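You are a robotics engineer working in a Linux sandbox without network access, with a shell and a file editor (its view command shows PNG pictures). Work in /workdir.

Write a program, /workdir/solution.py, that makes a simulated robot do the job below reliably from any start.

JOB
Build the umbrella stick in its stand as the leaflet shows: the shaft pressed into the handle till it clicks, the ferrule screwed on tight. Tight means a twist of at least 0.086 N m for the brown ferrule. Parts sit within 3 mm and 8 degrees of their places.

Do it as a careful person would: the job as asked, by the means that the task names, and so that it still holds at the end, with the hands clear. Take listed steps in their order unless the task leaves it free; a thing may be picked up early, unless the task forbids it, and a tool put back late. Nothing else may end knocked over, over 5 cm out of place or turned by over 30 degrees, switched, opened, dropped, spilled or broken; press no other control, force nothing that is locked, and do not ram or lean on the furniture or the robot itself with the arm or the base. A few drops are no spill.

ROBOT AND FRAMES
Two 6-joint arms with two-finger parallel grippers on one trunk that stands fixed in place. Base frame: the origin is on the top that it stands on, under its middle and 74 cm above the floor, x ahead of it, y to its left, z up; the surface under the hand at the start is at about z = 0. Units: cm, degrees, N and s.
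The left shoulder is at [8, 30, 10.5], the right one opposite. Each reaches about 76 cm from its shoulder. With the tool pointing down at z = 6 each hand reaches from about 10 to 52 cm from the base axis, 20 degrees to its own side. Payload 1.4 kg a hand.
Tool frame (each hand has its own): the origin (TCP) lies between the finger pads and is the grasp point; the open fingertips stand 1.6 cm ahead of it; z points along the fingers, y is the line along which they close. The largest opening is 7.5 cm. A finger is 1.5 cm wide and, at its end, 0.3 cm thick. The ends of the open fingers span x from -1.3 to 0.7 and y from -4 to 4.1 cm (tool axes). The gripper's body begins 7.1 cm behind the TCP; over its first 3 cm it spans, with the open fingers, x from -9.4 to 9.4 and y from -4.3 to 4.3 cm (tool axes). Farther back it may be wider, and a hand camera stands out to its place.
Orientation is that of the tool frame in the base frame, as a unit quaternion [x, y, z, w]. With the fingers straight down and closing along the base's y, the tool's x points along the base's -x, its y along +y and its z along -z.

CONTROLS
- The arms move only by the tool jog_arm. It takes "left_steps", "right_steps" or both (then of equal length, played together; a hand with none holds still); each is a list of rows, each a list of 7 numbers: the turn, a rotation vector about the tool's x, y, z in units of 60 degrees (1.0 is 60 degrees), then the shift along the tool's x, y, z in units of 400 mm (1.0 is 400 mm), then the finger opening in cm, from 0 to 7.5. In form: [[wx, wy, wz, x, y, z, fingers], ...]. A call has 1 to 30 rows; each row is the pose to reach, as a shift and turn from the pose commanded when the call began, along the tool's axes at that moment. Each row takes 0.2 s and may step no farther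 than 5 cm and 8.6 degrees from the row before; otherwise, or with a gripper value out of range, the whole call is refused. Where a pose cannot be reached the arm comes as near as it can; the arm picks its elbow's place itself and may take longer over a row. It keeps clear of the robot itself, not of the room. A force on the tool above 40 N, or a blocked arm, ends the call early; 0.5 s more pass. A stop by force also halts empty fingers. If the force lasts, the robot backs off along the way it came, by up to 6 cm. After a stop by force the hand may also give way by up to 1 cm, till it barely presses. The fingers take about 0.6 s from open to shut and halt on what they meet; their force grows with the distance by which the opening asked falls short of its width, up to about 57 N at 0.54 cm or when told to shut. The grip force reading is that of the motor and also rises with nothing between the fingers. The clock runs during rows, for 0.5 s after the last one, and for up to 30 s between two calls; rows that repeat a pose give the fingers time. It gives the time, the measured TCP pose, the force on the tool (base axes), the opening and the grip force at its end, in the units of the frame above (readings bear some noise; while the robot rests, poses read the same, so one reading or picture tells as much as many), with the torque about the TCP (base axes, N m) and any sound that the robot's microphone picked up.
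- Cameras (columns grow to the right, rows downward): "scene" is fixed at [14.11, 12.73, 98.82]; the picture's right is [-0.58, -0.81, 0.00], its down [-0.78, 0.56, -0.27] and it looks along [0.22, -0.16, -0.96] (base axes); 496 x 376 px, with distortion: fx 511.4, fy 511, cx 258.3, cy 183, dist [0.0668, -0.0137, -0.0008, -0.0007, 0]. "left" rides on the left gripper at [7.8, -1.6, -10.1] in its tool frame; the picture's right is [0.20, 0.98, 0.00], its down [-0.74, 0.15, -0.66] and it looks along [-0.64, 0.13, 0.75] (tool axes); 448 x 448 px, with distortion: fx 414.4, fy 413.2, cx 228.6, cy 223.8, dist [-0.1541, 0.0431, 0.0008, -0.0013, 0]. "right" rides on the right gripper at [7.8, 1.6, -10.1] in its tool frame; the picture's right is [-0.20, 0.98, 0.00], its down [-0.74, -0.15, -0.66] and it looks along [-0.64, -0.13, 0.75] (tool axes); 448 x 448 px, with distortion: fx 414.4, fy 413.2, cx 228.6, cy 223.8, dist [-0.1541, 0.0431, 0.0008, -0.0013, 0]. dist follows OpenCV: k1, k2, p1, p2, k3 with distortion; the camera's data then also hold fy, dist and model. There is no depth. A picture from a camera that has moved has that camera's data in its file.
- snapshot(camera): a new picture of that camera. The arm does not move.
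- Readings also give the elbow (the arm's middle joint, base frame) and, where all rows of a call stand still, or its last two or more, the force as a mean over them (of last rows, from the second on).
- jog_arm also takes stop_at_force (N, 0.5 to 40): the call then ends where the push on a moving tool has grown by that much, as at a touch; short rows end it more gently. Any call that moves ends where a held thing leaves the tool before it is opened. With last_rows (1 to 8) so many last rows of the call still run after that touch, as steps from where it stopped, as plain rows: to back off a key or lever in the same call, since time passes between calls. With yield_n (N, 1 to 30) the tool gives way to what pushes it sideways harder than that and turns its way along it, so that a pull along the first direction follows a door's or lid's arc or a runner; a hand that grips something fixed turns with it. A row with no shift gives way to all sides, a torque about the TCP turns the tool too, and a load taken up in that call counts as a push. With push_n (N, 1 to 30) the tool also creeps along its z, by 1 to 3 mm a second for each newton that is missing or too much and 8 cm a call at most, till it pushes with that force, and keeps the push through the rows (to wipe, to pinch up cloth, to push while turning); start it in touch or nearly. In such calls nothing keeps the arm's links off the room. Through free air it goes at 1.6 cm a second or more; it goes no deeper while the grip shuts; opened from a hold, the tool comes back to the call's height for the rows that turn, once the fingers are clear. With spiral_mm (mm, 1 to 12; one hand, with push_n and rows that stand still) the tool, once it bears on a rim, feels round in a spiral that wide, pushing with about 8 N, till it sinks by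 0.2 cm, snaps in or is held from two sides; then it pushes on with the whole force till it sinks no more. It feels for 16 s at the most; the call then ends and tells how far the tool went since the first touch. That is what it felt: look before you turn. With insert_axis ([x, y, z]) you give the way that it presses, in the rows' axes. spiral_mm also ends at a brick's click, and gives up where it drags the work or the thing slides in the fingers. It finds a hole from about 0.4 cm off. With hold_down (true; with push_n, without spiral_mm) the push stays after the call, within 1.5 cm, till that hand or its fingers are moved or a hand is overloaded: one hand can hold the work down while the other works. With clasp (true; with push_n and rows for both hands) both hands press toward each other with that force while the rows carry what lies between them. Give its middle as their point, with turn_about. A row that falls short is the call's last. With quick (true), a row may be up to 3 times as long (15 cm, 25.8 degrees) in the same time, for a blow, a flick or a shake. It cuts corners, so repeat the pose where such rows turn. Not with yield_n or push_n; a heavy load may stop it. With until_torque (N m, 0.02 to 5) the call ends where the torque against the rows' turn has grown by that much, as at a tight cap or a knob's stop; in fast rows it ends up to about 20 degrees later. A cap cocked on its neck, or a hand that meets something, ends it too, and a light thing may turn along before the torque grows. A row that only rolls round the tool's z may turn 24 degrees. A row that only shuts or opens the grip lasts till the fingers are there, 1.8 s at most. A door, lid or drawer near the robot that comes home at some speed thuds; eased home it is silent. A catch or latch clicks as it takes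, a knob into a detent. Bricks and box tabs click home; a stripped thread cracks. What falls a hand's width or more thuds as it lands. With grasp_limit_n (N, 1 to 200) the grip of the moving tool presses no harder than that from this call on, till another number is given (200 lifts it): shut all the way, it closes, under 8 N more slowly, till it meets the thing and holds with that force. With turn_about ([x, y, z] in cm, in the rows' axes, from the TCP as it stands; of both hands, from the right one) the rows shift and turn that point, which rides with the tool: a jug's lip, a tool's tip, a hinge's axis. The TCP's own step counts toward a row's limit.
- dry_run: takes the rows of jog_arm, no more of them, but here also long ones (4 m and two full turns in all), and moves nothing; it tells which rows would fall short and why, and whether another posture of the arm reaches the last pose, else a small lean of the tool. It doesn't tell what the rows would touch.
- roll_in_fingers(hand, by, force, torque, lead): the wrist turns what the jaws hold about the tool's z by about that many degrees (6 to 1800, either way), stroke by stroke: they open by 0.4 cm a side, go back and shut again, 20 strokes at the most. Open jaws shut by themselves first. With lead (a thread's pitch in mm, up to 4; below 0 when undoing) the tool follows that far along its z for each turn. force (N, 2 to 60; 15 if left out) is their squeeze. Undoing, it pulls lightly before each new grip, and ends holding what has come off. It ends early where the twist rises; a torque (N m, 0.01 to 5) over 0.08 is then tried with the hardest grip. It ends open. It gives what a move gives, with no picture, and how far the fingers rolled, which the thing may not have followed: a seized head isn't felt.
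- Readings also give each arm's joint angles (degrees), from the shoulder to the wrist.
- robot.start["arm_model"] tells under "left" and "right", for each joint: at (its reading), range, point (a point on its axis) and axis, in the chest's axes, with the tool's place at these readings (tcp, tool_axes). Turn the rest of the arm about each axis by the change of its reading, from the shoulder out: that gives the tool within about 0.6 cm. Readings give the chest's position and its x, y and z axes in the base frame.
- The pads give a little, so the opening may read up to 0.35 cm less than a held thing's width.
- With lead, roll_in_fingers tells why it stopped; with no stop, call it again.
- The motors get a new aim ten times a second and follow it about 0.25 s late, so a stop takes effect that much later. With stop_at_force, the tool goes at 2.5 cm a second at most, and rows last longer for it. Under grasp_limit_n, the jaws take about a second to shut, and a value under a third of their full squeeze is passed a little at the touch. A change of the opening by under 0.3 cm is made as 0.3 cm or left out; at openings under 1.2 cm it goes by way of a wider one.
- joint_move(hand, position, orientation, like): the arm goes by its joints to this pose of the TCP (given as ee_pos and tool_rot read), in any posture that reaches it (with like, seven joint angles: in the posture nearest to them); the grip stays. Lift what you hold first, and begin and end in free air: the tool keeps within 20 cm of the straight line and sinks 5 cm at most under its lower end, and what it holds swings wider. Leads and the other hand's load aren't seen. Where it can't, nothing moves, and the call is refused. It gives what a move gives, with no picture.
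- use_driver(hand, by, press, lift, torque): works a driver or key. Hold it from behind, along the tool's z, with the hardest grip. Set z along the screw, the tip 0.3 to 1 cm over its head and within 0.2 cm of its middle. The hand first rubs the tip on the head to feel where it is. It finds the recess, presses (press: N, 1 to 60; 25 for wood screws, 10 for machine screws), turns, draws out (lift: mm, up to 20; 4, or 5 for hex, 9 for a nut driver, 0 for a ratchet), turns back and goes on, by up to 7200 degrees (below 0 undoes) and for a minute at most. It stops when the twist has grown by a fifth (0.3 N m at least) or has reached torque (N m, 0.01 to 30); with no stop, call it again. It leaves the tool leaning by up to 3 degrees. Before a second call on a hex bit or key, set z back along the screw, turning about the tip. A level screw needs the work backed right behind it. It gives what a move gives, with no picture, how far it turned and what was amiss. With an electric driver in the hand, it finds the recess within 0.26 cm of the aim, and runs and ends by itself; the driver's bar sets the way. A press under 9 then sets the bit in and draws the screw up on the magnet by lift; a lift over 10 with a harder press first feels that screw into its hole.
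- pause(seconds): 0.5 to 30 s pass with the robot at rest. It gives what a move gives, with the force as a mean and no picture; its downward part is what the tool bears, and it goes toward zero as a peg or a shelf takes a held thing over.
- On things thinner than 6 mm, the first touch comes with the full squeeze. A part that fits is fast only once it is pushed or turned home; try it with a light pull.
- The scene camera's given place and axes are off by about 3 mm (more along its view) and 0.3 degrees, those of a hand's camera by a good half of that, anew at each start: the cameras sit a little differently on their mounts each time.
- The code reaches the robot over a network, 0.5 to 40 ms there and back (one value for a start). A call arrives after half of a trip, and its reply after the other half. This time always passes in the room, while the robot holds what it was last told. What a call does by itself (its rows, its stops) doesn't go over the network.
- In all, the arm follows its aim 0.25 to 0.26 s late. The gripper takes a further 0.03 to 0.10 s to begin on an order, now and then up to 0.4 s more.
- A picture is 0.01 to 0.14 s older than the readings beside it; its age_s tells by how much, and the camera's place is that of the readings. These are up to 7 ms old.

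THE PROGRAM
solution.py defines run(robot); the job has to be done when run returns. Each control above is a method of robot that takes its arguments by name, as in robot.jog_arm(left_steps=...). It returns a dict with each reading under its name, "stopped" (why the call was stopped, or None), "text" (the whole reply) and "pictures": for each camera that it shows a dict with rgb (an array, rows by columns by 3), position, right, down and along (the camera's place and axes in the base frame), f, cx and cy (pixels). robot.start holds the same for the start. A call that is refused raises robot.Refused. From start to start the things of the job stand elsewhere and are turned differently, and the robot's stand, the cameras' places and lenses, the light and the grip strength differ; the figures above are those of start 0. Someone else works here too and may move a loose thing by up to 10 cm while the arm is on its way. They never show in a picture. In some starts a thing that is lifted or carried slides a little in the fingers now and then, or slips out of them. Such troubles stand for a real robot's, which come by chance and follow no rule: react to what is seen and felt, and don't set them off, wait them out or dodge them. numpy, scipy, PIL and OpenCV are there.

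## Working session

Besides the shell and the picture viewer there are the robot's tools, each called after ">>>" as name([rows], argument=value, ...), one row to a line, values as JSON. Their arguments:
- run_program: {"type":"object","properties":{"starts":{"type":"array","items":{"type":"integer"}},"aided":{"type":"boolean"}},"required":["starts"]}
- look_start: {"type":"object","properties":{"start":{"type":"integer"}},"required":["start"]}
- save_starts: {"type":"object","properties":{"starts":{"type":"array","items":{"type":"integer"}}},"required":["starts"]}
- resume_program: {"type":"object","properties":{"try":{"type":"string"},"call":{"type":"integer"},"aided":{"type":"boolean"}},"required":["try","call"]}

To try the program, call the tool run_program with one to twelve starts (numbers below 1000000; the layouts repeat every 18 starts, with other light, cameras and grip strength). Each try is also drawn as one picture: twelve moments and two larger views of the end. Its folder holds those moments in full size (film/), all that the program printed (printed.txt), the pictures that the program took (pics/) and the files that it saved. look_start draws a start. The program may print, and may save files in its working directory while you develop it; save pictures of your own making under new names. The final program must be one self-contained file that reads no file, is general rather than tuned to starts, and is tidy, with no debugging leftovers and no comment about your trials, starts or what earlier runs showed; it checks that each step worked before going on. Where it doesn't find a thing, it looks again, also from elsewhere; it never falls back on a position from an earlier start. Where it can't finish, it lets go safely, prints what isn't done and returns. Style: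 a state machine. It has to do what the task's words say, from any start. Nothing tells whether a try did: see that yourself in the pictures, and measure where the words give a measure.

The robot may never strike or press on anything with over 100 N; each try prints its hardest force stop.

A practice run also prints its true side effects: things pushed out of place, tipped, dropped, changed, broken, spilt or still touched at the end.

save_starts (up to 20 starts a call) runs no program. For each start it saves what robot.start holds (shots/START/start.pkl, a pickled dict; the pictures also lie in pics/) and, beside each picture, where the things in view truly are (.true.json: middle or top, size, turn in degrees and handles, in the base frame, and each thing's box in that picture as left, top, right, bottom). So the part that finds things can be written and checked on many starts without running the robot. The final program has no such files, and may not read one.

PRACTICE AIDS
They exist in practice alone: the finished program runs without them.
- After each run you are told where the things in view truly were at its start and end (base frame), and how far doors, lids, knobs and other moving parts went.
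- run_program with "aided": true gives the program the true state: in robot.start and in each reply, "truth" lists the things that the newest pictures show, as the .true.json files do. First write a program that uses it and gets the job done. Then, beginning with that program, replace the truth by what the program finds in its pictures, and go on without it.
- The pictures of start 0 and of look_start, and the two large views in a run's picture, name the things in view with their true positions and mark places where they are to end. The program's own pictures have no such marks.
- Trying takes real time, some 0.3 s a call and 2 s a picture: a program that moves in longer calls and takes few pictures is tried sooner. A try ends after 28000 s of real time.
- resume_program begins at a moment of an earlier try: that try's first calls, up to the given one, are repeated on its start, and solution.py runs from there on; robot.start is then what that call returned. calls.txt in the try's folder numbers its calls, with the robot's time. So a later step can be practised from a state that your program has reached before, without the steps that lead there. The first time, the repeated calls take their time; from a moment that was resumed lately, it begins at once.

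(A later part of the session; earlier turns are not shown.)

View /workdir/v/s0.png

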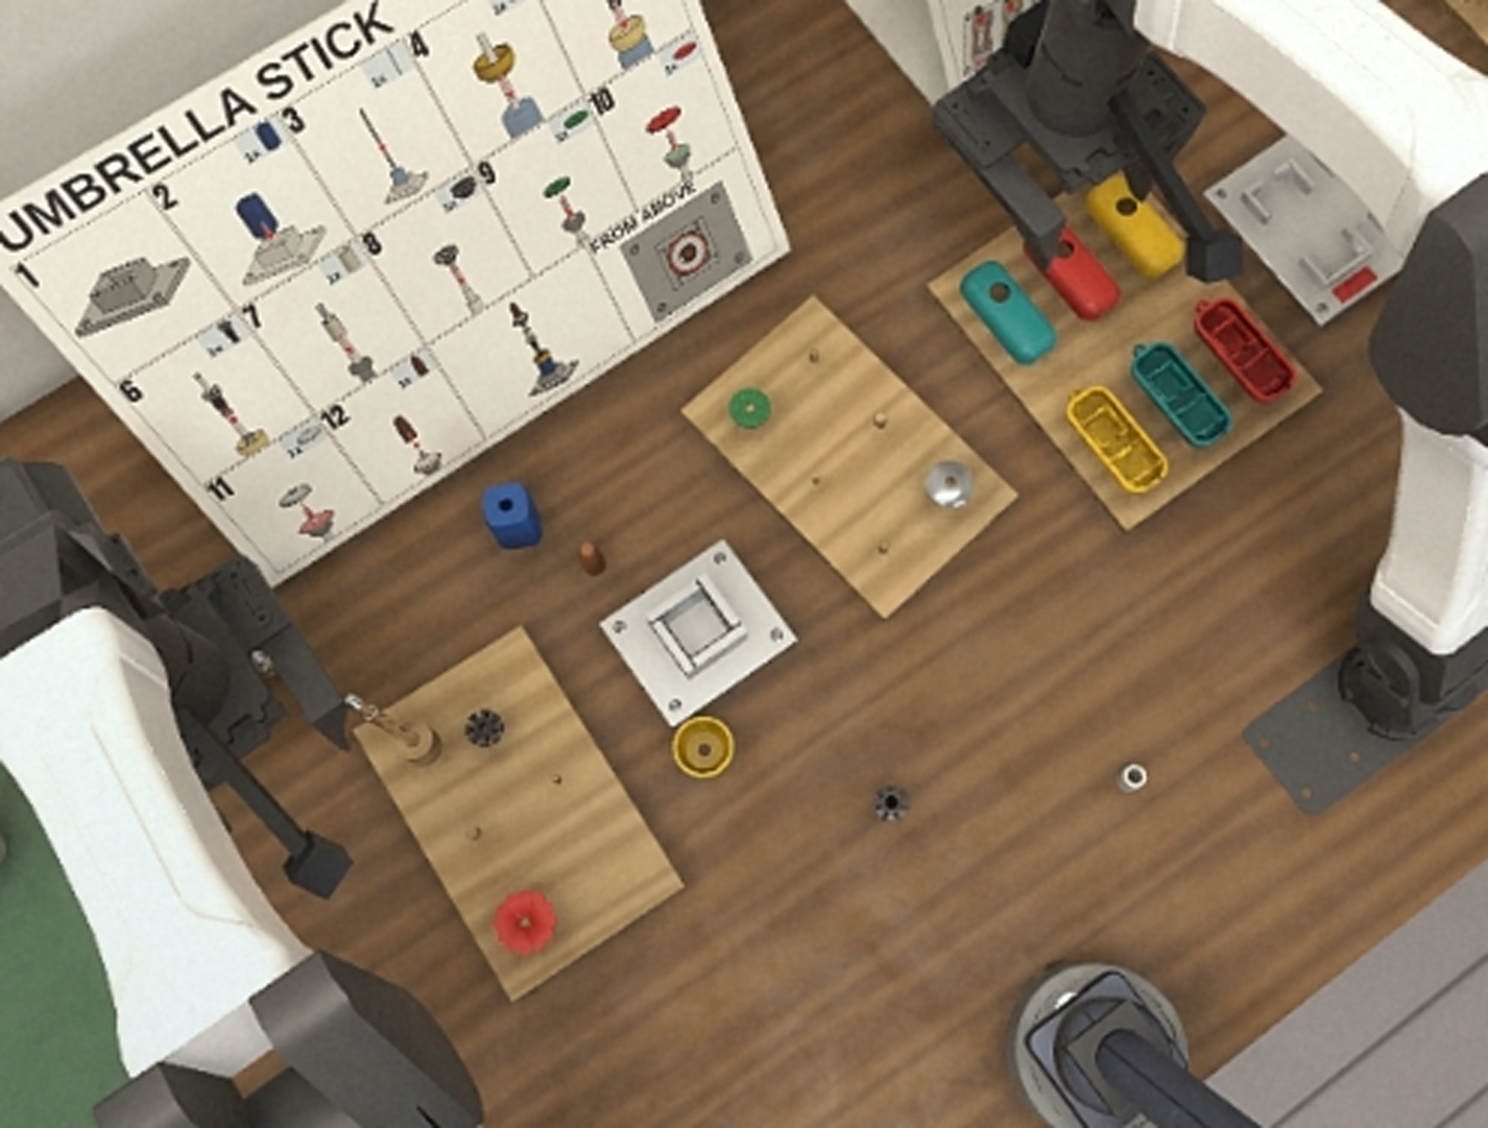

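```bash
cd /workdir; python3 -c "
import json
for s in range(18):
    print('--- start',s)
    seen={}
    for c in ['scene','left','right']:
        for t in json.load(open(f'shots/{s}/pics/000_{c}.true.json'))['things']:
            seen.setdefault(t['name'],t)
    for n,t in seen.items():
        print('   ',n,t['centre'],t['size'],t['yaw'],t['tilt'],t['foot_top_z'], {k:v for k,v in t.items() if k not in ('name','centre','size','yaw','tilt','foot_top_z','box')} or '')
"
python3 -c "
import cv2,numpy as np
for k in range(3):
    ims=[cv2.resize(cv2.imread(f'shots/{s}/pics/000_scene.png'),None,fx=1.5,fy=1.5,interpolation=cv2.INTER_CUBIC) for s in range(6*k,6*k+6)]
    cv2.imwrite(f'v/m{k}.png',np.vstack([np.hstack(ims[0:2]),np.hstack(ims[2:4]),np.hstack(ims[4:6])]))
"
```

```text
--- start 0
    square blue handle [47.9, 10.1, 2.8] [3.0, 3.0, 5.6] -24.0 0 [0.0, 5.6] 
    yellow tip cup [28.5, 8.6, 0.9] [3.8, 3.8, 1.8] -40.0 0 [0.0, 1.8] 
    buffer spring [49.4, 28.4, 1.3] [1.2, 1.2, 2.6] -7.0 0 [0.0, 2.6] 
    slim runner [18.6, 1.3, 2.2] [2.3, 2.3, 4.4] -62.0 0 [0.0, 4.4] 
    white stop sleeve [11.2, -12.3, 1.1] [1.4, 1.4, 2.2] -56.0 0 [0.0, 2.2] 
    top notch [37.5, 19.2, 1.6] [2.4, 2.4, 1.3] 34.0 0 [0.9, 2.2] 
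    green felt washer [45.3, -7.0, 2.1] [2.8, 2.8, 0.3] -83.0 0 [1.9, 2.2] 
    red rosette [26.0, 23.5, 2.1] [3.8, 3.8, 0.3] -92.0 0 [1.9, 2.2] 
    silver top cap [33.2, -14.6, 2.3] [3.2, 3.2, 0.8] -83.0 0 [1.9, 2.7] 
    short shaft [39.0, 23.0, 9.7] [0.8, 0.8, 17.5] -92.0 0 [0.9, 18.4] 
    brown ferrule [42.9, 7.5, 1.9] [1.6, 1.6, 3.8] 154.0 0 [0.0, 3.8] 
    red upper shell [40.8, -31.0, 1.8] [3.4, 7.8, 1.8] -90.0 0 [0.9, 2.7] 
    teal upper shell [40.8, -25.5, 1.8] [3.4, 7.8, 1.8] -90.0 0 [0.9, 2.7] 
    yellow upper shell [40.8, -36.5, 1.8] [3.4, 7.8, 1.8] -90.0 0 [0.9, 2.7] 
    shell board [35.0, -31.0, 0.5] [17.0, 22.0, 0.9] -90.0 0 [0.0, 0.9] 
    teal lower shell [29.6, -31.0, 1.7] [3.4, 8.5, 1.5] -90.0 0 [0.9, 2.4] 
--- start 1
    square blue handle [46.9, -0.4, 2.8] [3.0, 3.0, 5.6] 97.0 0 [0.0, 5.6] 
    yellow tip cup [49.1, 9.6, 0.9] [3.8, 3.8, 1.8] -48.0 0 [0.0, 1.8] 
    buffer spring [43.8, 7.6, 1.3] [1.2, 1.2, 2.6] 91.0 0 [0.0, 2.6] 
    slim runner [47.4, -8.3, 2.2] [2.3, 2.3, 4.4] 112.0 0 [0.0, 4.4] 
    white stop sleeve [25.6, -3.3, 1.1] [1.4, 1.4, 2.2] 94.0 0 [0.0, 2.2] 
    top notch [25.1, 1.6, 0.7] [2.4, 2.4, 1.3] 119.0 0 [0.0, 1.3] 
    green felt washer [37.4, -11.1, 2.1] [2.8, 2.8, 0.3] -96.0 0 [1.9, 2.2] 
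    red rosette [22.2, 23.8, 2.1] [3.8, 3.8, 0.3] -84.0 0 [1.9, 2.2] 
    silver top cap [23.9, -15.7, 2.3] [3.2, 3.2, 0.8] -96.0 0 [1.9, 2.7] 
    short shaft [35.1, 25.2, 9.7] [0.8, 0.8, 17.5] -84.0 0 [0.9, 18.4] 
    brown ferrule [46.1, -14.0, 1.9] [1.6, 1.6, 3.8] -28.0 0 [0.0, 3.8] 
    red upper shell [40.8, -31.0, 1.8] [3.4, 7.8, 1.8] -90.0 0 [0.9, 2.7] 
    teal upper shell [40.8, -25.5, 1.8] [3.4, 7.8, 1.8] -90.0 0 [0.9, 2.7] 
    yellow upper shell [40.8, -36.5, 1.8] [3.4, 7.8, 1.8] -90.0 0 [0.9, 2.7] 
    shell board [35.0, -31.0, 0.5] [17.0, 22.0, 0.9] -90.0 0 [0.0, 0.9] 
    teal lower shell [29.6, -31.0, 1.7] [3.4, 8.5, 1.5] -90.0 0 [0.9, 2.4] 
--- start 2
    square blue handle [43.3, 13.5, 2.8] [3.0, 3.0, 5.6] -150.0 0 [0.0, 5.6] 
    yellow tip cup [46.5, 2.2, 0.9] [3.8, 3.8, 1.8] 35.0 0 [0.0, 1.8] 
    buffer spring [45.9, 8.2, 1.3] [1.2, 1.2, 2.6] 180.0 0 [0.0, 2.6] 
    slim runner [22.1, -11.7, 2.2] [2.3, 2.3, 4.4] 56.0 0 [0.0, 4.4] 
    white stop sleeve [50.0, -20.1, 1.1] [1.4, 1.4, 2.2] 60.0 0 [0.0, 2.2] 
    top notch [20.3, 15.9, 1.6] [2.4, 2.4, 1.3] 35.0 0 [0.9, 2.2] 
    green felt washer [41.5, -7.5, 2.1] [2.8, 2.8, 0.3] -90.0 0 [1.9, 2.2] 
    red rosette [20.9, 22.2, 2.1] [3.8, 3.8, 0.3] -96.0 0 [1.9, 2.2] 
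    silver top cap [28.5, -13.5, 2.3] [3.2, 3.2, 0.8] -90.0 0 [1.9, 2.7] 
    short shaft [33.9, 20.9, 9.7] [0.8, 0.8, 17.5] -96.0 0 [0.9, 18.4] 
    brown ferrule [21.9, 4.5, 1.9] [1.6, 1.6, 3.8] -13.0 0 [0.0, 3.8] 
    red upper shell [40.8, -31.0, 1.8] [3.4, 7.8, 1.8] -90.0 0 [0.9, 2.7] 
    teal upper shell [40.8, -25.5, 1.8] [3.4, 7.8, 1.8] -90.0 0 [0.9, 2.7] 
    yellow upper shell [40.8, -36.5, 1.8] [3.4, 7.8, 1.8] -90.0 0 [0.9, 2.7] 
    shell board [35.0, -31.0, 0.5] [17.0, 22.0, 0.9] -90.0 0 [0.0, 0.9] 
    teal lower shell [29.6, -31.0, 1.7] [3.4, 8.5, 1.5] -90.0 0 [0.9, 2.4] 
--- start 3
    square blue handle [44.7, 22.8, 2.8] [3.0, 3.0, 5.6] -80.0 0 [0.0, 5.6] 
    yellow tip cup [22.8, -11.6, 1.8] [3.8, 3.8, 1.8] 158.0 0 [0.9, 2.7] 
    buffer spring [29.5, 23.6, 1.3] [1.2, 1.2, 2.6] 160.0 0 [0.0, 2.6] 
    slim runner [16.5, 4.9, 2.2] [2.3, 2.3, 4.4] -10.0 0 [0.0, 4.4] 
    white stop sleeve [45.0, 0.2, 1.1] [1.4, 1.4, 2.2] 134.0 0 [0.0, 2.2] 
    top notch [31.3, 29.2, 0.7] [2.4, 2.4, 1.3] -32.0 0 [0.0, 1.3] 
    green felt washer [31.7, -11.6, 2.1] [2.8, 2.8, 0.3] -81.0 0 [1.9, 2.2] 
    red rosette [23.3, 15.5, 2.1] [3.8, 3.8, 0.3] -91.0 0 [1.9, 2.2] 
    silver top cap [19.8, -19.6, 2.3] [3.2, 3.2, 0.8] -81.0 0 [1.9, 2.7] 
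    short shaft [36.3, 15.3, 9.7] [0.8, 0.8, 17.5] -91.0 0 [0.9, 18.4] 
    brown ferrule [42.9, 8.7, 1.9] [1.6, 1.6, 3.8] 47.0 0 [0.0, 3.8] 
    teal upper shell [35.8, -30.5, 1.8] [3.4, 7.8, 1.8] -90.0 0 [0.9, 2.7] 
    red upper shell [35.8, -36.0, 1.8] [3.4, 7.8, 1.8] -90.0 0 [0.9, 2.7] 
    yellow upper shell [35.8, -41.5, 1.8] [3.4, 7.8, 1.8] -90.0 0 [0.9, 2.7] 
    shell board [30.0, -36.0, 0.5] [17.0, 22.0, 0.9] -90.0 0 [0.0, 0.9] 
    yellow lower shell [24.6, -30.5, 1.7] [3.4, 8.5, 1.5] -90.0 0 [0.9, 2.4] 
--- start 4
    square blue handle [49.2, -15.2, 2.8] [3.0, 3.0, 5.6] -52.0 0 [0.0, 5.6] 
    yellow tip cup [46.3, 6.6, 0.9] [3.8, 3.8, 1.8] -35.0 0 [0.0, 1.8] 
    buffer spring [13.3, 16.7, 1.3] [1.2, 1.2, 2.6] 123.0 0 [0.0, 2.6] 
    slim runner [35.9, 0.6, 3.0] [2.3, 2.3, 4.4] 163.0 0 [0.8, 5.2] 
    white stop sleeve [10.8, -3.2, 1.1] [1.4, 1.4, 2.2] 64.0 0 [0.0, 2.2] 
    top notch [20.3, 2.0, 0.7] [2.4, 2.4, 1.3] -49.0 0 [0.0, 1.3] 
    green felt washer [41.5, -7.5, 2.1] [2.8, 2.8, 0.3] -90.0 0 [1.9, 2.2] 
    red rosette [34.7, 25.3, 2.1] [3.8, 3.8, 0.3] -94.0 0 [1.9, 2.2] 
    silver top cap [28.5, -13.5, 2.3] [3.2, 3.2, 0.8] -90.0 0 [1.9, 2.7] 
    short shaft [47.6, 24.3, 9.7] [0.8, 0.8, 17.5] -94.0 0 [0.9, 18.4] 
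    brown ferrule [28.1, 9.2, 1.9] [1.6, 1.6, 3.8] -43.0 0 [0.0, 3.8] 
    red upper shell [40.8, -31.0, 1.8] [3.4, 7.8, 1.8] -90.0 0 [0.9, 2.7] 
    teal upper shell [40.8, -25.5, 1.8] [3.4, 7.8, 1.8] -90.0 0 [0.9, 2.7] 
    peg board [40.9, 21.8, 2.0] [12.5, 20.0, 3.9] -94.0 0 [0.0, 3.9] 
    yellow upper shell [40.8, -36.5, 1.8] [3.4, 7.8, 1.8] -90.0 0 [0.9, 2.7] 
    shell board [35.0, -31.0, 0.5] [17.0, 22.0, 0.9] -90.0 0 [0.0, 0.9] 
--- start 5
    square blue handle [42.8, 33.5, 2.8] [3.0, 3.0, 5.6] -49.0 0 [0.0, 5.6] 
    yellow tip cup [10.0, -4.1, 0.9] [3.8, 3.8, 1.8] -59.0 0 [0.0, 1.8] 
    buffer spring [24.2, 32.9, 1.3] [1.2, 1.2, 2.6] 67.0 0 [0.0, 2.6] 
    slim runner [27.2, 0.6, 2.2] [2.3, 2.3, 4.4] 7.0 0 [0.0, 4.4] 
    white stop sleeve [20.1, -2.8, 1.1] [1.4, 1.4, 2.2] 55.0 0 [0.0, 2.2] 
    top notch [22.9, 6.3, 0.7] [2.4, 2.4, 1.3] 108.0 0 [0.0, 1.3] 
    green felt washer [41.5, -7.5, 2.1] [2.8, 2.8, 0.3] -90.0 0 [1.9, 2.2] 
    red rosette [24.0, 22.2, 2.1] [3.8, 3.8, 0.3] -95.0 0 [1.9, 2.2] 
    silver top cap [28.5, -13.5, 2.3] [3.2, 3.2, 0.8] -90.0 0 [1.9, 2.7] 
    short shaft [37.0, 21.2, 9.7] [0.8, 0.8, 17.5] -95.0 0 [0.9, 18.4] 
    brown ferrule [43.4, -19.6, 1.9] [1.6, 1.6, 3.8] -27.0 0 [0.0, 3.8] 
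    red upper shell [40.8, -31.0, 1.8] [3.4, 7.8, 1.8] -90.0 0 [0.9, 2.7] 
    teal upper shell [40.8, -25.5, 1.8] [3.4, 7.8, 1.8] -90.0 0 [0.9, 2.7] 
    yellow upper shell [40.8, -36.5, 1.8] [3.4, 7.8, 1.8] -90.0 0 [0.9, 2.7] 
    shell board [35.0, -31.0, 0.5] [17.0, 22.0, 0.9] -90.0 0 [0.0, 0.9] 
    teal lower shell [29.6, -31.0, 1.7] [3.4, 8.5, 1.5] -90.0 0 [0.9, 2.4] 
--- start 6
    square blue handle [41.8, -1.0, 2.8] [3.0, 3.0, 5.6] 168.0 0 [0.0, 5.6] 
    yellow tip cup [48.0, 3.3, 0.9] [3.8, 3.8, 1.8] -74.0 0 [0.0, 1.8] 
    buffer spring [19.3, 16.6, 1.3] [1.2, 1.2, 2.6] 97.0 0 [0.0, 2.6] 
    slim runner [49.1, -16.7, 2.2] [2.3, 2.3, 4.4] -132.0 0 [0.0, 4.4] 
    white stop sleeve [27.5, -8.9, 1.1] [1.4, 1.4, 2.2] 2.0 0 [0.0, 2.2] 
    top notch [23.5, -4.6, 0.7] [2.4, 2.4, 1.3] -107.0 0 [0.0, 1.3] 
    green felt washer [37.8, -14.7, 2.1] [2.8, 2.8, 0.3] -86.0 0 [1.9, 2.2] 
    red rosette [31.4, 19.4, 2.1] [3.8, 3.8, 0.3] -94.0 0 [1.9, 2.2] 
    silver top cap [25.2, -21.5, 2.3] [3.2, 3.2, 0.8] -86.0 0 [1.9, 2.7] 
    short shaft [44.3, 18.5, 9.7] [0.8, 0.8, 17.5] -94.0 0 [0.9, 18.4] 
    brown ferrule [49.4, -2.3, 1.9] [1.6, 1.6, 3.8] -173.0 0 [0.0, 3.8] 
    teal upper shell [40.8, -30.5, 1.8] [3.4, 7.8, 1.8] -90.0 0 [0.9, 2.7] 
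    red upper shell [40.8, -36.0, 1.8] [3.4, 7.8, 1.8] -90.0 0 [0.9, 2.7] 
    shell board [35.0, -36.0, 0.5] [17.0, 22.0, 0.9] -90.0 0 [0.0, 0.9] 
    yellow lower shell [29.6, -30.5, 1.7] [3.4, 8.5, 1.5] -90.0 0 [0.9, 2.4] 
    yellow upper shell [40.8, -41.5, 1.8] [3.4, 7.8, 1.8] -90.0 0 [0.9, 2.7] 
--- start 7
    square blue handle [34.9, 15.6, 2.4] [3.0, 3.0, 5.6] 165.0 90 [0.9, 3.9] 
    yellow tip cup [22.7, -8.1, 1.8] [3.8, 3.8, 1.8] -160.0 0 [0.9, 2.7] 
    buffer spring [20.9, 8.4, 1.3] [1.2, 1.2, 2.6] 108.0 0 [0.0, 2.6] 
    slim runner [49.2, -19.3, 2.2] [2.3, 2.3, 4.4] -174.0 0 [0.0, 4.4] 
    white stop sleeve [45.0, 3.2, 1.1] [1.4, 1.4, 2.2] 115.0 0 [0.0, 2.2] 
    top notch [29.9, 7.5, 0.8] [2.4, 2.4, 1.3] 171.0 13 [-0.2, 1.7] 
    green felt washer [32.5, -7.0, 2.1] [2.8, 2.8, 0.3] -78.0 0 [1.9, 2.2] 
    red rosette [28.4, 26.7, 2.1] [3.8, 3.8, 0.3] -106.0 0 [1.9, 2.2] 
    silver top cap [21.0, -15.6, 2.3] [3.2, 3.2, 0.8] -78.0 0 [1.9, 2.7] 
    short shaft [40.9, 23.2, 9.7] [0.8, 0.8, 17.5] -106.0 0 [0.9, 18.4] 
    brown ferrule [40.9, -6.5, 1.9] [1.6, 1.6, 3.8] 28.0 0 [0.0, 3.8] 
    red upper shell [40.8, -31.0, 1.8] [3.4, 7.8, 1.8] -90.0 0 [0.9, 2.7] 
    teal upper shell [40.8, -25.5, 1.8] [3.4, 7.8, 1.8] -90.0 0 [0.9, 2.7] 
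    yellow upper shell [40.8, -36.5, 1.8] [3.4, 7.8, 1.8] -90.0 0 [0.9, 2.7] 
    shell board [35.0, -31.0, 0.5] [17.0, 22.0, 0.9] -90.0 0 [0.0, 0.9] 
    teal lower shell [29.6, -31.0, 1.7] [3.4, 8.5, 1.5] -90.0 0 [0.9, 2.4] 
--- start 8
    square blue handle [39.0, 30.1, 2.8] [3.0, 3.0, 5.6] -107.0 0 [0.0, 5.6] 
    yellow tip cup [19.1, -3.0, 0.9] [3.8, 3.8, 1.8] -143.0 0 [0.0, 1.8] 
    buffer spring [12.6, 14.6, 1.3] [1.2, 1.2, 2.6] -178.0 0 [0.0, 2.6] 
    slim runner [47.5, 19.8, 2.2] [2.3, 2.3, 4.4] -7.0 0 [0.0, 4.4] 
    white stop sleeve [19.5, 12.8, 1.1] [1.4, 1.4, 2.2] -67.0 0 [0.0, 2.2] 
    top notch [46.7, 6.6, 0.7] [2.4, 2.4, 1.3] -157.0 0 [0.0, 1.3] 
    green felt washer [44.8, -9.1, 2.1] [2.8, 2.8, 0.3] -90.0 0 [1.9, 2.2] 
    red rosette [27.2, 22.0, 2.1] [3.8, 3.8, 0.3] -92.0 0 [1.9, 2.2] 
    silver top cap [31.8, -15.0, 2.3] [3.2, 3.2, 0.8] -90.0 0 [1.9, 2.7] 
    short shaft [40.2, 21.5, 9.7] [0.8, 0.8, 17.5] -92.0 0 [0.9, 18.4] 
    brown ferrule [37.6, -0.2, 2.7] [1.6, 1.6, 3.8] -45.0 0 [0.8, 4.6] 
    red upper shell [40.8, -31.0, 1.8] [3.4, 7.8, 1.8] -90.0 0 [0.9, 2.7] 
    teal upper shell [40.8, -25.5, 1.8] [3.4, 7.8, 1.8] -90.0 0 [0.9, 2.7] 
    yellow upper shell [40.8, -36.5, 1.8] [3.4, 7.8, 1.8] -90.0 0 [0.9, 2.7] 
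    shell board [35.0, -31.0, 0.5] [17.0, 22.0, 0.9] -90.0 0 [0.0, 0.9] 
    teal lower shell [29.6, -31.0, 1.7] [3.4, 8.5, 1.5] -90.0 0 [0.9, 2.4] 
--- start 9
    square blue handle [17.4, 22.0, 2.8] [3.0, 3.0, 5.6] -167.0 0 [0.0, 5.6] 
    yellow tip cup [47.6, 1.8, 0.9] [3.8, 3.8, 1.8] -166.0 0 [0.0, 1.8] 
    buffer spring [32.0, 28.1, 1.3] [1.2, 1.2, 2.6] 66.0 0 [0.0, 2.6] 
    slim runner [49.4, 16.3, 2.2] [2.3, 2.3, 4.4] 121.0 0 [0.0, 4.4] 
    white stop sleeve [14.1, -9.8, 1.1] [1.4, 1.4, 2.2] 141.0 0 [0.0, 2.2] 
    top notch [20.8, 5.9, 0.7] [2.4, 2.4, 1.3] 78.0 0 [0.0, 1.3] 
    green felt washer [38.8, -11.3, 2.1] [2.8, 2.8, 0.3] -80.0 0 [1.9, 2.2] 
    red rosette [29.2, 20.3, 2.1] [3.8, 3.8, 0.3] -92.0 0 [1.9, 2.2] 
    silver top cap [27.1, -19.6, 2.3] [3.2, 3.2, 0.8] -80.0 0 [1.9, 2.7] 
    short shaft [42.2, 19.7, 9.7] [0.8, 0.8, 17.5] -92.0 0 [0.9, 18.4] 
    brown ferrule [27.3, -0.9, 1.9] [1.6, 1.6, 3.8] 160.0 0 [0.0, 3.8] 
    teal upper shell [40.8, -30.5, 1.8] [3.4, 7.8, 1.8] -90.0 0 [0.9, 2.7] 
    red upper shell [40.8, -36.0, 1.8] [3.4, 7.8, 1.8] -90.0 0 [0.9, 2.7] 
    shell board [35.0, -36.0, 0.5] [17.0, 22.0, 0.9] -90.0 0 [0.0, 0.9] 
    yellow lower shell [29.6, -30.5, 1.7] [3.4, 8.5, 1.5] -90.0 0 [0.9, 2.4] 
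    yellow upper shell [40.8, -41.5, 1.8] [3.4, 7.8, 1.8] -90.0 0 [0.9, 2.7] 
--- start 10
    square blue handle [44.1, -0.1, 2.8] [3.0, 3.0, 5.6] -101.0 0 [0.0, 5.6] 
    yellow tip cup [28.5, 9.0, 0.9] [3.8, 3.8, 1.8] -2.0 0 [0.0, 1.8] 
    buffer spring [23.1, 6.1, 1.3] [1.2, 1.2, 2.6] -90.0 0 [0.0, 2.6] 
    slim runner [49.8, -3.5, 2.2] [2.3, 2.3, 4.4] 135.0 0 [0.0, 4.4] 
    white stop sleeve [30.1, -4.2, 1.1] [1.4, 1.4, 2.2] 124.0 0 [0.0, 2.2] 
    top notch [10.2, 13.4, 0.7] [2.4, 2.4, 1.3] 154.0 0 [0.0, 1.3] 
    green felt washer [36.1, -8.0, 2.1] [2.8, 2.8, 0.3] -89.0 0 [1.9, 2.2] 
    red rosette [29.8, 22.9, 2.1] [3.8, 3.8, 0.3] -80.0 0 [1.9, 2.2] 
    silver top cap [23.2, -14.3, 2.3] [3.2, 3.2, 0.8] -89.0 0 [1.9, 2.7] 
    short shaft [42.6, 25.1, 9.7] [0.8, 0.8, 17.5] -80.0 0 [0.9, 18.4] 
    brown ferrule [42.9, 4.6, 1.9] [1.6, 1.6, 3.8] 40.0 0 [0.0, 3.8] 
    red upper shell [40.8, -31.0, 1.8] [3.4, 7.8, 1.8] -90.0 0 [0.9, 2.7] 
    teal upper shell [40.8, -25.5, 1.8] [3.4, 7.8, 1.8] -90.0 0 [0.9, 2.7] 
    yellow upper shell [40.8, -36.5, 1.8] [3.4, 7.8, 1.8] -90.0 0 [0.9, 2.7] 
    shell board [35.0, -31.0, 0.5] [17.0, 22.0, 0.9] -90.0 0 [0.0, 0.9] 
    teal lower shell [29.6, -31.0, 1.7] [3.4, 8.5, 1.5] -90.0 0 [0.9, 2.4] 
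--- start 11
    square blue handle [15.2, 24.4, 2.8] [3.0, 3.0, 5.6] 146.0 0 [0.0, 5.6] 
    yellow tip cup [17.9, 6.7, 0.9] [3.8, 3.8, 1.8] 61.0 0 [0.0, 1.8] 
    buffer spring [27.9, 14.7, 2.2] [1.2, 1.2, 2.6] 17.0 0 [0.9, 3.5] 
    slim runner [29.6, -3.7, 3.0] [2.3, 2.3, 4.4] 5.0 0 [0.8, 5.2] 
    white stop sleeve [43.3, -9.5, 1.1] [1.4, 1.4, 2.2] -71.0 0 [0.0, 2.2] 
    top notch [32.2, 7.2, 0.7] [2.4, 2.4, 1.3] -130.0 0 [0.0, 1.3] 
    green felt washer [34.5, -15.9, 2.1] [2.8, 2.8, 0.3] -100.0 0 [1.9, 2.2] 
    red rosette [23.7, 20.5, 2.1] [3.8, 3.8, 0.3] -87.0 0 [1.9, 2.2] 
    silver top cap [20.6, -19.7, 2.3] [3.2, 3.2, 0.8] -100.0 0 [1.9, 2.7] 
    short shaft [36.7, 21.1, 9.7] [0.8, 0.8, 17.5] -87.0 0 [0.9, 18.4] 
    brown ferrule [40.4, -4.5, 1.9] [1.6, 1.6, 3.8] 33.0 0 [0.0, 3.8] 
    teal upper shell [35.8, -30.5, 1.8] [3.4, 7.8, 1.8] -90.0 0 [0.9, 2.7] 
    red upper shell [35.8, -36.0, 1.8] [3.4, 7.8, 1.8] -90.0 0 [0.9, 2.7] 
    yellow upper shell [35.8, -41.5, 1.8] [3.4, 7.8, 1.8] -90.0 0 [0.9, 2.7] 
    shell board [30.0, -36.0, 0.5] [17.0, 22.0, 0.9] -90.0 0 [0.0, 0.9] 
    peg board [30.3, 17.8, 2.0] [12.5, 20.0, 3.9] -87.0 0 [0.0, 3.9] 
--- start 12
    square blue handle [42.0, 9.2, 2.8] [3.0, 3.0, 5.6] -2.0 0 [0.0, 5.6] 
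    yellow tip cup [44.1, 3.2, 0.9] [3.8, 3.8, 1.8] -12.0 0 [0.0, 1.8] 
    buffer spring [19.2, 17.6, 1.3] [1.2, 1.2, 2.6] 178.0 0 [0.0, 2.6] 
    slim runner [24.9, -4.2, 2.2] [2.3, 2.3, 4.4] 119.0 0 [0.0, 4.4] 
    white stop sleeve [50.2, -10.0, 1.1] [1.4, 1.4, 2.2] 152.0 0 [0.0, 2.2] 
    top notch [25.4, 18.6, 0.7] [2.4, 2.4, 1.3] 66.0 0 [0.0, 1.3] 
    green felt washer [45.9, -9.1, 2.1] [2.8, 2.8, 0.3] -91.0 0 [1.9, 2.2] 
    red rosette [33.4, 22.6, 2.1] [3.8, 3.8, 0.3] -85.0 0 [1.9, 2.2] 
    silver top cap [32.9, -15.0, 2.3] [3.2, 3.2, 0.8] -91.0 0 [1.9, 2.7] 
    short shaft [46.4, 23.8, 9.7] [0.8, 0.8, 17.5] -85.0 0 [0.9, 18.4] 
    brown ferrule [50.0, -0.9, 1.9] [1.6, 1.6, 3.8] -106.0 0 [0.0, 3.8] 
    red upper shell [40.8, -31.0, 1.8] [3.4, 7.8, 1.8] -90.0 0 [0.9, 2.7] 
    teal upper shell [40.8, -25.5, 1.8] [3.4, 7.8, 1.8] -90.0 0 [0.9, 2.7] 
    yellow upper shell [40.8, -36.5, 1.8] [3.4, 7.8, 1.8] -90.0 0 [0.9, 2.7] 
    peg board [40.2, 20.3, 2.0] [12.5, 20.0, 3.9] -85.0 0 [0.0, 3.9] 
    shell board [35.0, -31.0, 0.5] [17.0, 22.0, 0.9] -90.0 0 [0.0, 0.9] 
--- start 13
    square blue handle [29.4, 27.5, 2.8] [3.0, 3.0, 5.6] 146.0 0 [0.0, 5.6] 
    yellow tip cup [32.2, 4.1, 1.7] [3.8, 3.8, 1.8] -14.0 0 [0.8, 2.6] 
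    buffer spring [39.8, -0.5, 1.3] [1.2, 1.2, 2.6] 72.0 0 [0.0, 2.6] 
    slim runner [23.6, -5.7, 1.0] [2.3, 2.3, 4.4] 107.0 83 [-0.5, 2.4] 
    white stop sleeve [43.1, -25.0, 1.1] [1.4, 1.4, 2.2] -176.0 0 [0.0, 2.2] 
    top notch [38.1, 24.1, 0.7] [2.4, 2.4, 1.3] -65.0 0 [0.0, 1.3] 
    green felt washer [38.3, -12.6, 2.1] [2.8, 2.8, 0.3] -87.0 0 [1.9, 2.2] 
    red rosette [23.5, 17.5, 2.1] [3.8, 3.8, 0.3] -90.0 0 [1.9, 2.2] 
    silver top cap [25.6, -19.2, 2.3] [3.2, 3.2, 0.8] -87.0 0 [1.9, 2.7] 
    short shaft [36.5, 17.5, 9.7] [0.8, 0.8, 17.5] -90.0 0 [0.9, 18.4] 
    brown ferrule [36.8, -4.4, 1.9] [1.6, 1.6, 3.8] -179.0 0 [0.0, 3.8] 
    teal upper shell [35.8, -30.5, 1.8] [3.4, 7.8, 1.8] -90.0 0 [0.9, 2.7] 
    red upper shell [35.8, -36.0, 1.8] [3.4, 7.8, 1.8] -90.0 0 [0.9, 2.7] 
    yellow upper shell [35.8, -41.5, 1.8] [3.4, 7.8, 1.8] -90.0 0 [0.9, 2.7] 
    shell board [30.0, -36.0, 0.5] [17.0, 22.0, 0.9] -90.0 0 [0.0, 0.9] 
    yellow lower shell [24.6, -30.5, 1.7] [3.4, 8.5, 1.5] -90.0 0 [0.9, 2.4] 
--- start 14
    square blue handle [43.9, 2.5, 2.8] [3.0, 3.0, 5.6] -35.0 0 [0.0, 5.6] 
    yellow tip cup [13.8, -15.1, 0.9] [3.8, 3.8, 1.8] -89.0 0 [0.0, 1.8] 
    buffer spring [46.0, 8.6, 1.3] [1.2, 1.2, 2.6] -69.0 0 [0.0, 2.6] 
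    slim runner [18.1, 2.6, 2.2] [2.3, 2.3, 4.4] -33.0 0 [0.0, 4.4] 
    white stop sleeve [41.8, -3.0, 1.1] [1.4, 1.4, 2.2] 133.0 0 [0.0, 2.2] 
    top notch [30.3, 9.7, 1.0] [2.4, 2.4, 1.3] -3.0 50 [-0.5, 2.6] 
    green felt washer [43.4, -10.9, 2.1] [2.8, 2.8, 0.3] -95.0 0 [1.9, 2.2] 
    red rosette [26.1, 25.5, 2.1] [3.8, 3.8, 0.3] -74.0 0 [1.9, 2.2] 
    silver top cap [29.9, -15.8, 2.3] [3.2, 3.2, 0.8] -95.0 0 [1.9, 2.7] 
    short shaft [38.6, 29.0, 9.7] [0.8, 0.8, 17.5] -74.0 0 [0.9, 18.4] 
    brown ferrule [15.0, -7.4, 1.9] [1.6, 1.6, 3.8] -61.0 0 [0.0, 3.8] 
    red upper shell [40.8, -31.0, 1.8] [3.4, 7.8, 1.8] -90.0 0 [0.9, 2.7] 
    teal upper shell [40.8, -25.5, 1.8] [3.4, 7.8, 1.8] -90.0 0 [0.9, 2.7] 
    yellow upper shell [40.8, -36.5, 1.8] [3.4, 7.8, 1.8] -90.0 0 [0.9, 2.7] 
    shell board [35.0, -31.0, 0.5] [17.0, 22.0, 0.9] -90.0 0 [0.0, 0.9] 
    peg board [33.1, 24.4, 2.0] [12.5, 20.0, 3.9] -74.0 0 [0.0, 3.9] 
--- start 15
    square blue handle [32.3, 29.9, 2.8] [3.0, 3.0, 5.6] 37.0 0 [0.0, 5.6] 
    yellow tip cup [43.0, -10.0, 0.9] [3.8, 3.8, 1.8] 54.0 0 [0.0, 1.8] 
    buffer spring [20.1, 4.0, 1.3] [1.2, 1.2, 2.6] -50.0 0 [0.0, 2.6] 
    slim runner [36.4, 3.9, 2.2] [2.3, 2.3, 4.4] 152.0 0 [0.0, 4.4] 
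    white stop sleeve [44.2, -1.4, 1.1] [1.4, 1.4, 2.2] 20.0 0 [0.0, 2.2] 
    top notch [38.7, -1.7, 0.7] [2.4, 2.4, 1.3] -159.0 0 [0.0, 1.3] 
    green felt washer [33.0, -12.4, 2.1] [2.8, 2.8, 0.3] -94.0 0 [1.9, 2.2] 
    red rosette [24.1, 18.6, 2.1] [3.8, 3.8, 0.3] -92.0 0 [1.9, 2.2] 
    silver top cap [19.7, -17.5, 2.3] [3.2, 3.2, 0.8] -94.0 0 [1.9, 2.7] 
    short shaft [37.0, 18.0, 9.7] [0.8, 0.8, 17.5] -92.0 0 [0.9, 18.4] 
    brown ferrule [43.2, -15.6, 1.9] [1.6, 1.6, 3.8] 76.0 0 [0.0, 3.8] 
    teal upper shell [35.8, -30.5, 1.8] [3.4, 7.8, 1.8] -90.0 0 [0.9, 2.7] 
    red upper shell [35.8, -36.0, 1.8] [3.4, 7.8, 1.8] -90.0 0 [0.9, 2.7] 
    yellow upper shell [35.8, -41.5, 1.8] [3.4, 7.8, 1.8] -90.0 0 [0.9, 2.7] 
    shell board [30.0, -36.0, 0.5] [17.0, 22.0, 0.9] -90.0 0 [0.0, 0.9] 
    yellow lower shell [24.6, -30.5, 1.7] [3.4, 8.5, 1.5] -90.0 0 [0.9, 2.4] 
--- start 16
    square blue handle [29.4, 29.9, 2.8] [3.0, 3.0, 5.6] 49.0 0 [0.0, 5.6] 
    yellow tip cup [11.0, -13.9, 0.9] [3.8, 3.8, 1.8] -68.0 0 [0.0, 1.8] 
    buffer spring [41.7, -3.7, 1.3] [1.2, 1.2, 2.6] 90.0 0 [0.0, 2.6] 
    slim runner [28.7, -3.8, 3.0] [2.3, 2.3, 4.4] 31.0 0 [0.8, 5.2] 
    white stop sleeve [16.6, -22.3, 1.1] [1.4, 1.4, 2.2] 37.0 0 [0.0, 2.2] 
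    top notch [20.6, 25.6, 0.7] [2.4, 2.4, 1.3] 163.0 0 [0.0, 1.3] 
    green felt washer [35.9, -10.9, 2.1] [2.8, 2.8, 0.3] -88.0 0 [1.9, 2.2] 
    red rosette [17.5, 13.9, 2.1] [3.8, 3.8, 0.3] -81.0 0 [1.9, 2.2] 
    silver top cap [23.1, -17.3, 2.3] [3.2, 3.2, 0.8] -88.0 0 [1.9, 2.7] 
    short shaft [30.3, 15.9, 9.7] [0.8, 0.8, 17.5] -81.0 0 [0.9, 18.4] 
    brown ferrule [32.7, -24.0, 1.9] [1.6, 1.6, 3.8] 178.0 0 [0.0, 3.8] 
    teal upper shell [35.8, -30.5, 1.8] [3.4, 7.8, 1.8] -90.0 0 [0.9, 2.7] 
    red upper shell [35.8, -36.0, 1.8] [3.4, 7.8, 1.8] -90.0 0 [0.9, 2.7] 
    yellow upper shell [35.8, -41.5, 1.8] [3.4, 7.8, 1.8] -90.0 0 [0.9, 2.7] 
    shell board [30.0, -36.0, 0.5] [17.0, 22.0, 0.9] -90.0 0 [0.0, 0.9] 
    yellow lower shell [24.6, -30.5, 1.7] [3.4, 8.5, 1.5] -90.0 0 [0.9, 2.4] 
--- start 17
    square blue handle [36.2, 19.3, 3.7] [3.0, 3.0, 5.6] 145.0 0 [0.9, 6.5] 
    yellow tip cup [13.7, 2.8, 0.9] [3.8, 3.8, 1.8] 21.0 0 [0.0, 1.8] 
    buffer spring [40.0, 3.5, 1.3] [1.2, 1.2, 2.6] 92.0 0 [0.0, 2.6] 
    slim runner [16.4, -15.2, 2.2] [2.3, 2.3, 4.4] 137.0 0 [0.0, 4.4] 
    white stop sleeve [15.3, -5.1, 1.1] [1.4, 1.4, 2.2] -13.0 0 [0.0, 2.2] 
    top notch [26.0, 8.2, 1.5] [2.4, 2.4, 1.3] -129.0 0 [0.8, 2.1] 
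    green felt washer [37.0, -5.0, 2.1] [2.8, 2.8, 0.3] -81.0 0 [1.9, 2.2] 
    red rosette [28.2, 27.2, 2.1] [3.8, 3.8, 0.3] -105.0 0 [1.9, 2.2] 
    silver top cap [25.0, -12.9, 2.3] [3.2, 3.2, 0.8] -81.0 0 [1.9, 2.7] 
    short shaft [40.8, 23.9, 9.7] [0.8, 0.8, 17.5] -105.0 0 [0.9, 18.4] 
    brown ferrule [40.9, 11.3, 1.9] [1.6, 1.6, 3.8] 162.0 0 [0.0, 3.8] 
    red upper shell [35.8, -31.0, 1.8] [3.4, 7.8, 1.8] -90.0 0 [0.9, 2.7] 
    teal upper shell [35.8, -25.5, 1.8] [3.4, 7.8, 1.8] -90.0 0 [0.9, 2.7] 
    yellow upper shell [35.8, -36.5, 1.8] [3.4, 7.8, 1.8] -90.0 0 [0.9, 2.7] 
    peg board [33.7, 22.6, 2.0] [12.5, 20.0, 3.9] -105.0 0 [0.0, 3.9] 
    shell board [30.0, -31.0, 0.5] [17.0, 22.0, 0.9] -90.0 0 [0.0, 0.9] 
```

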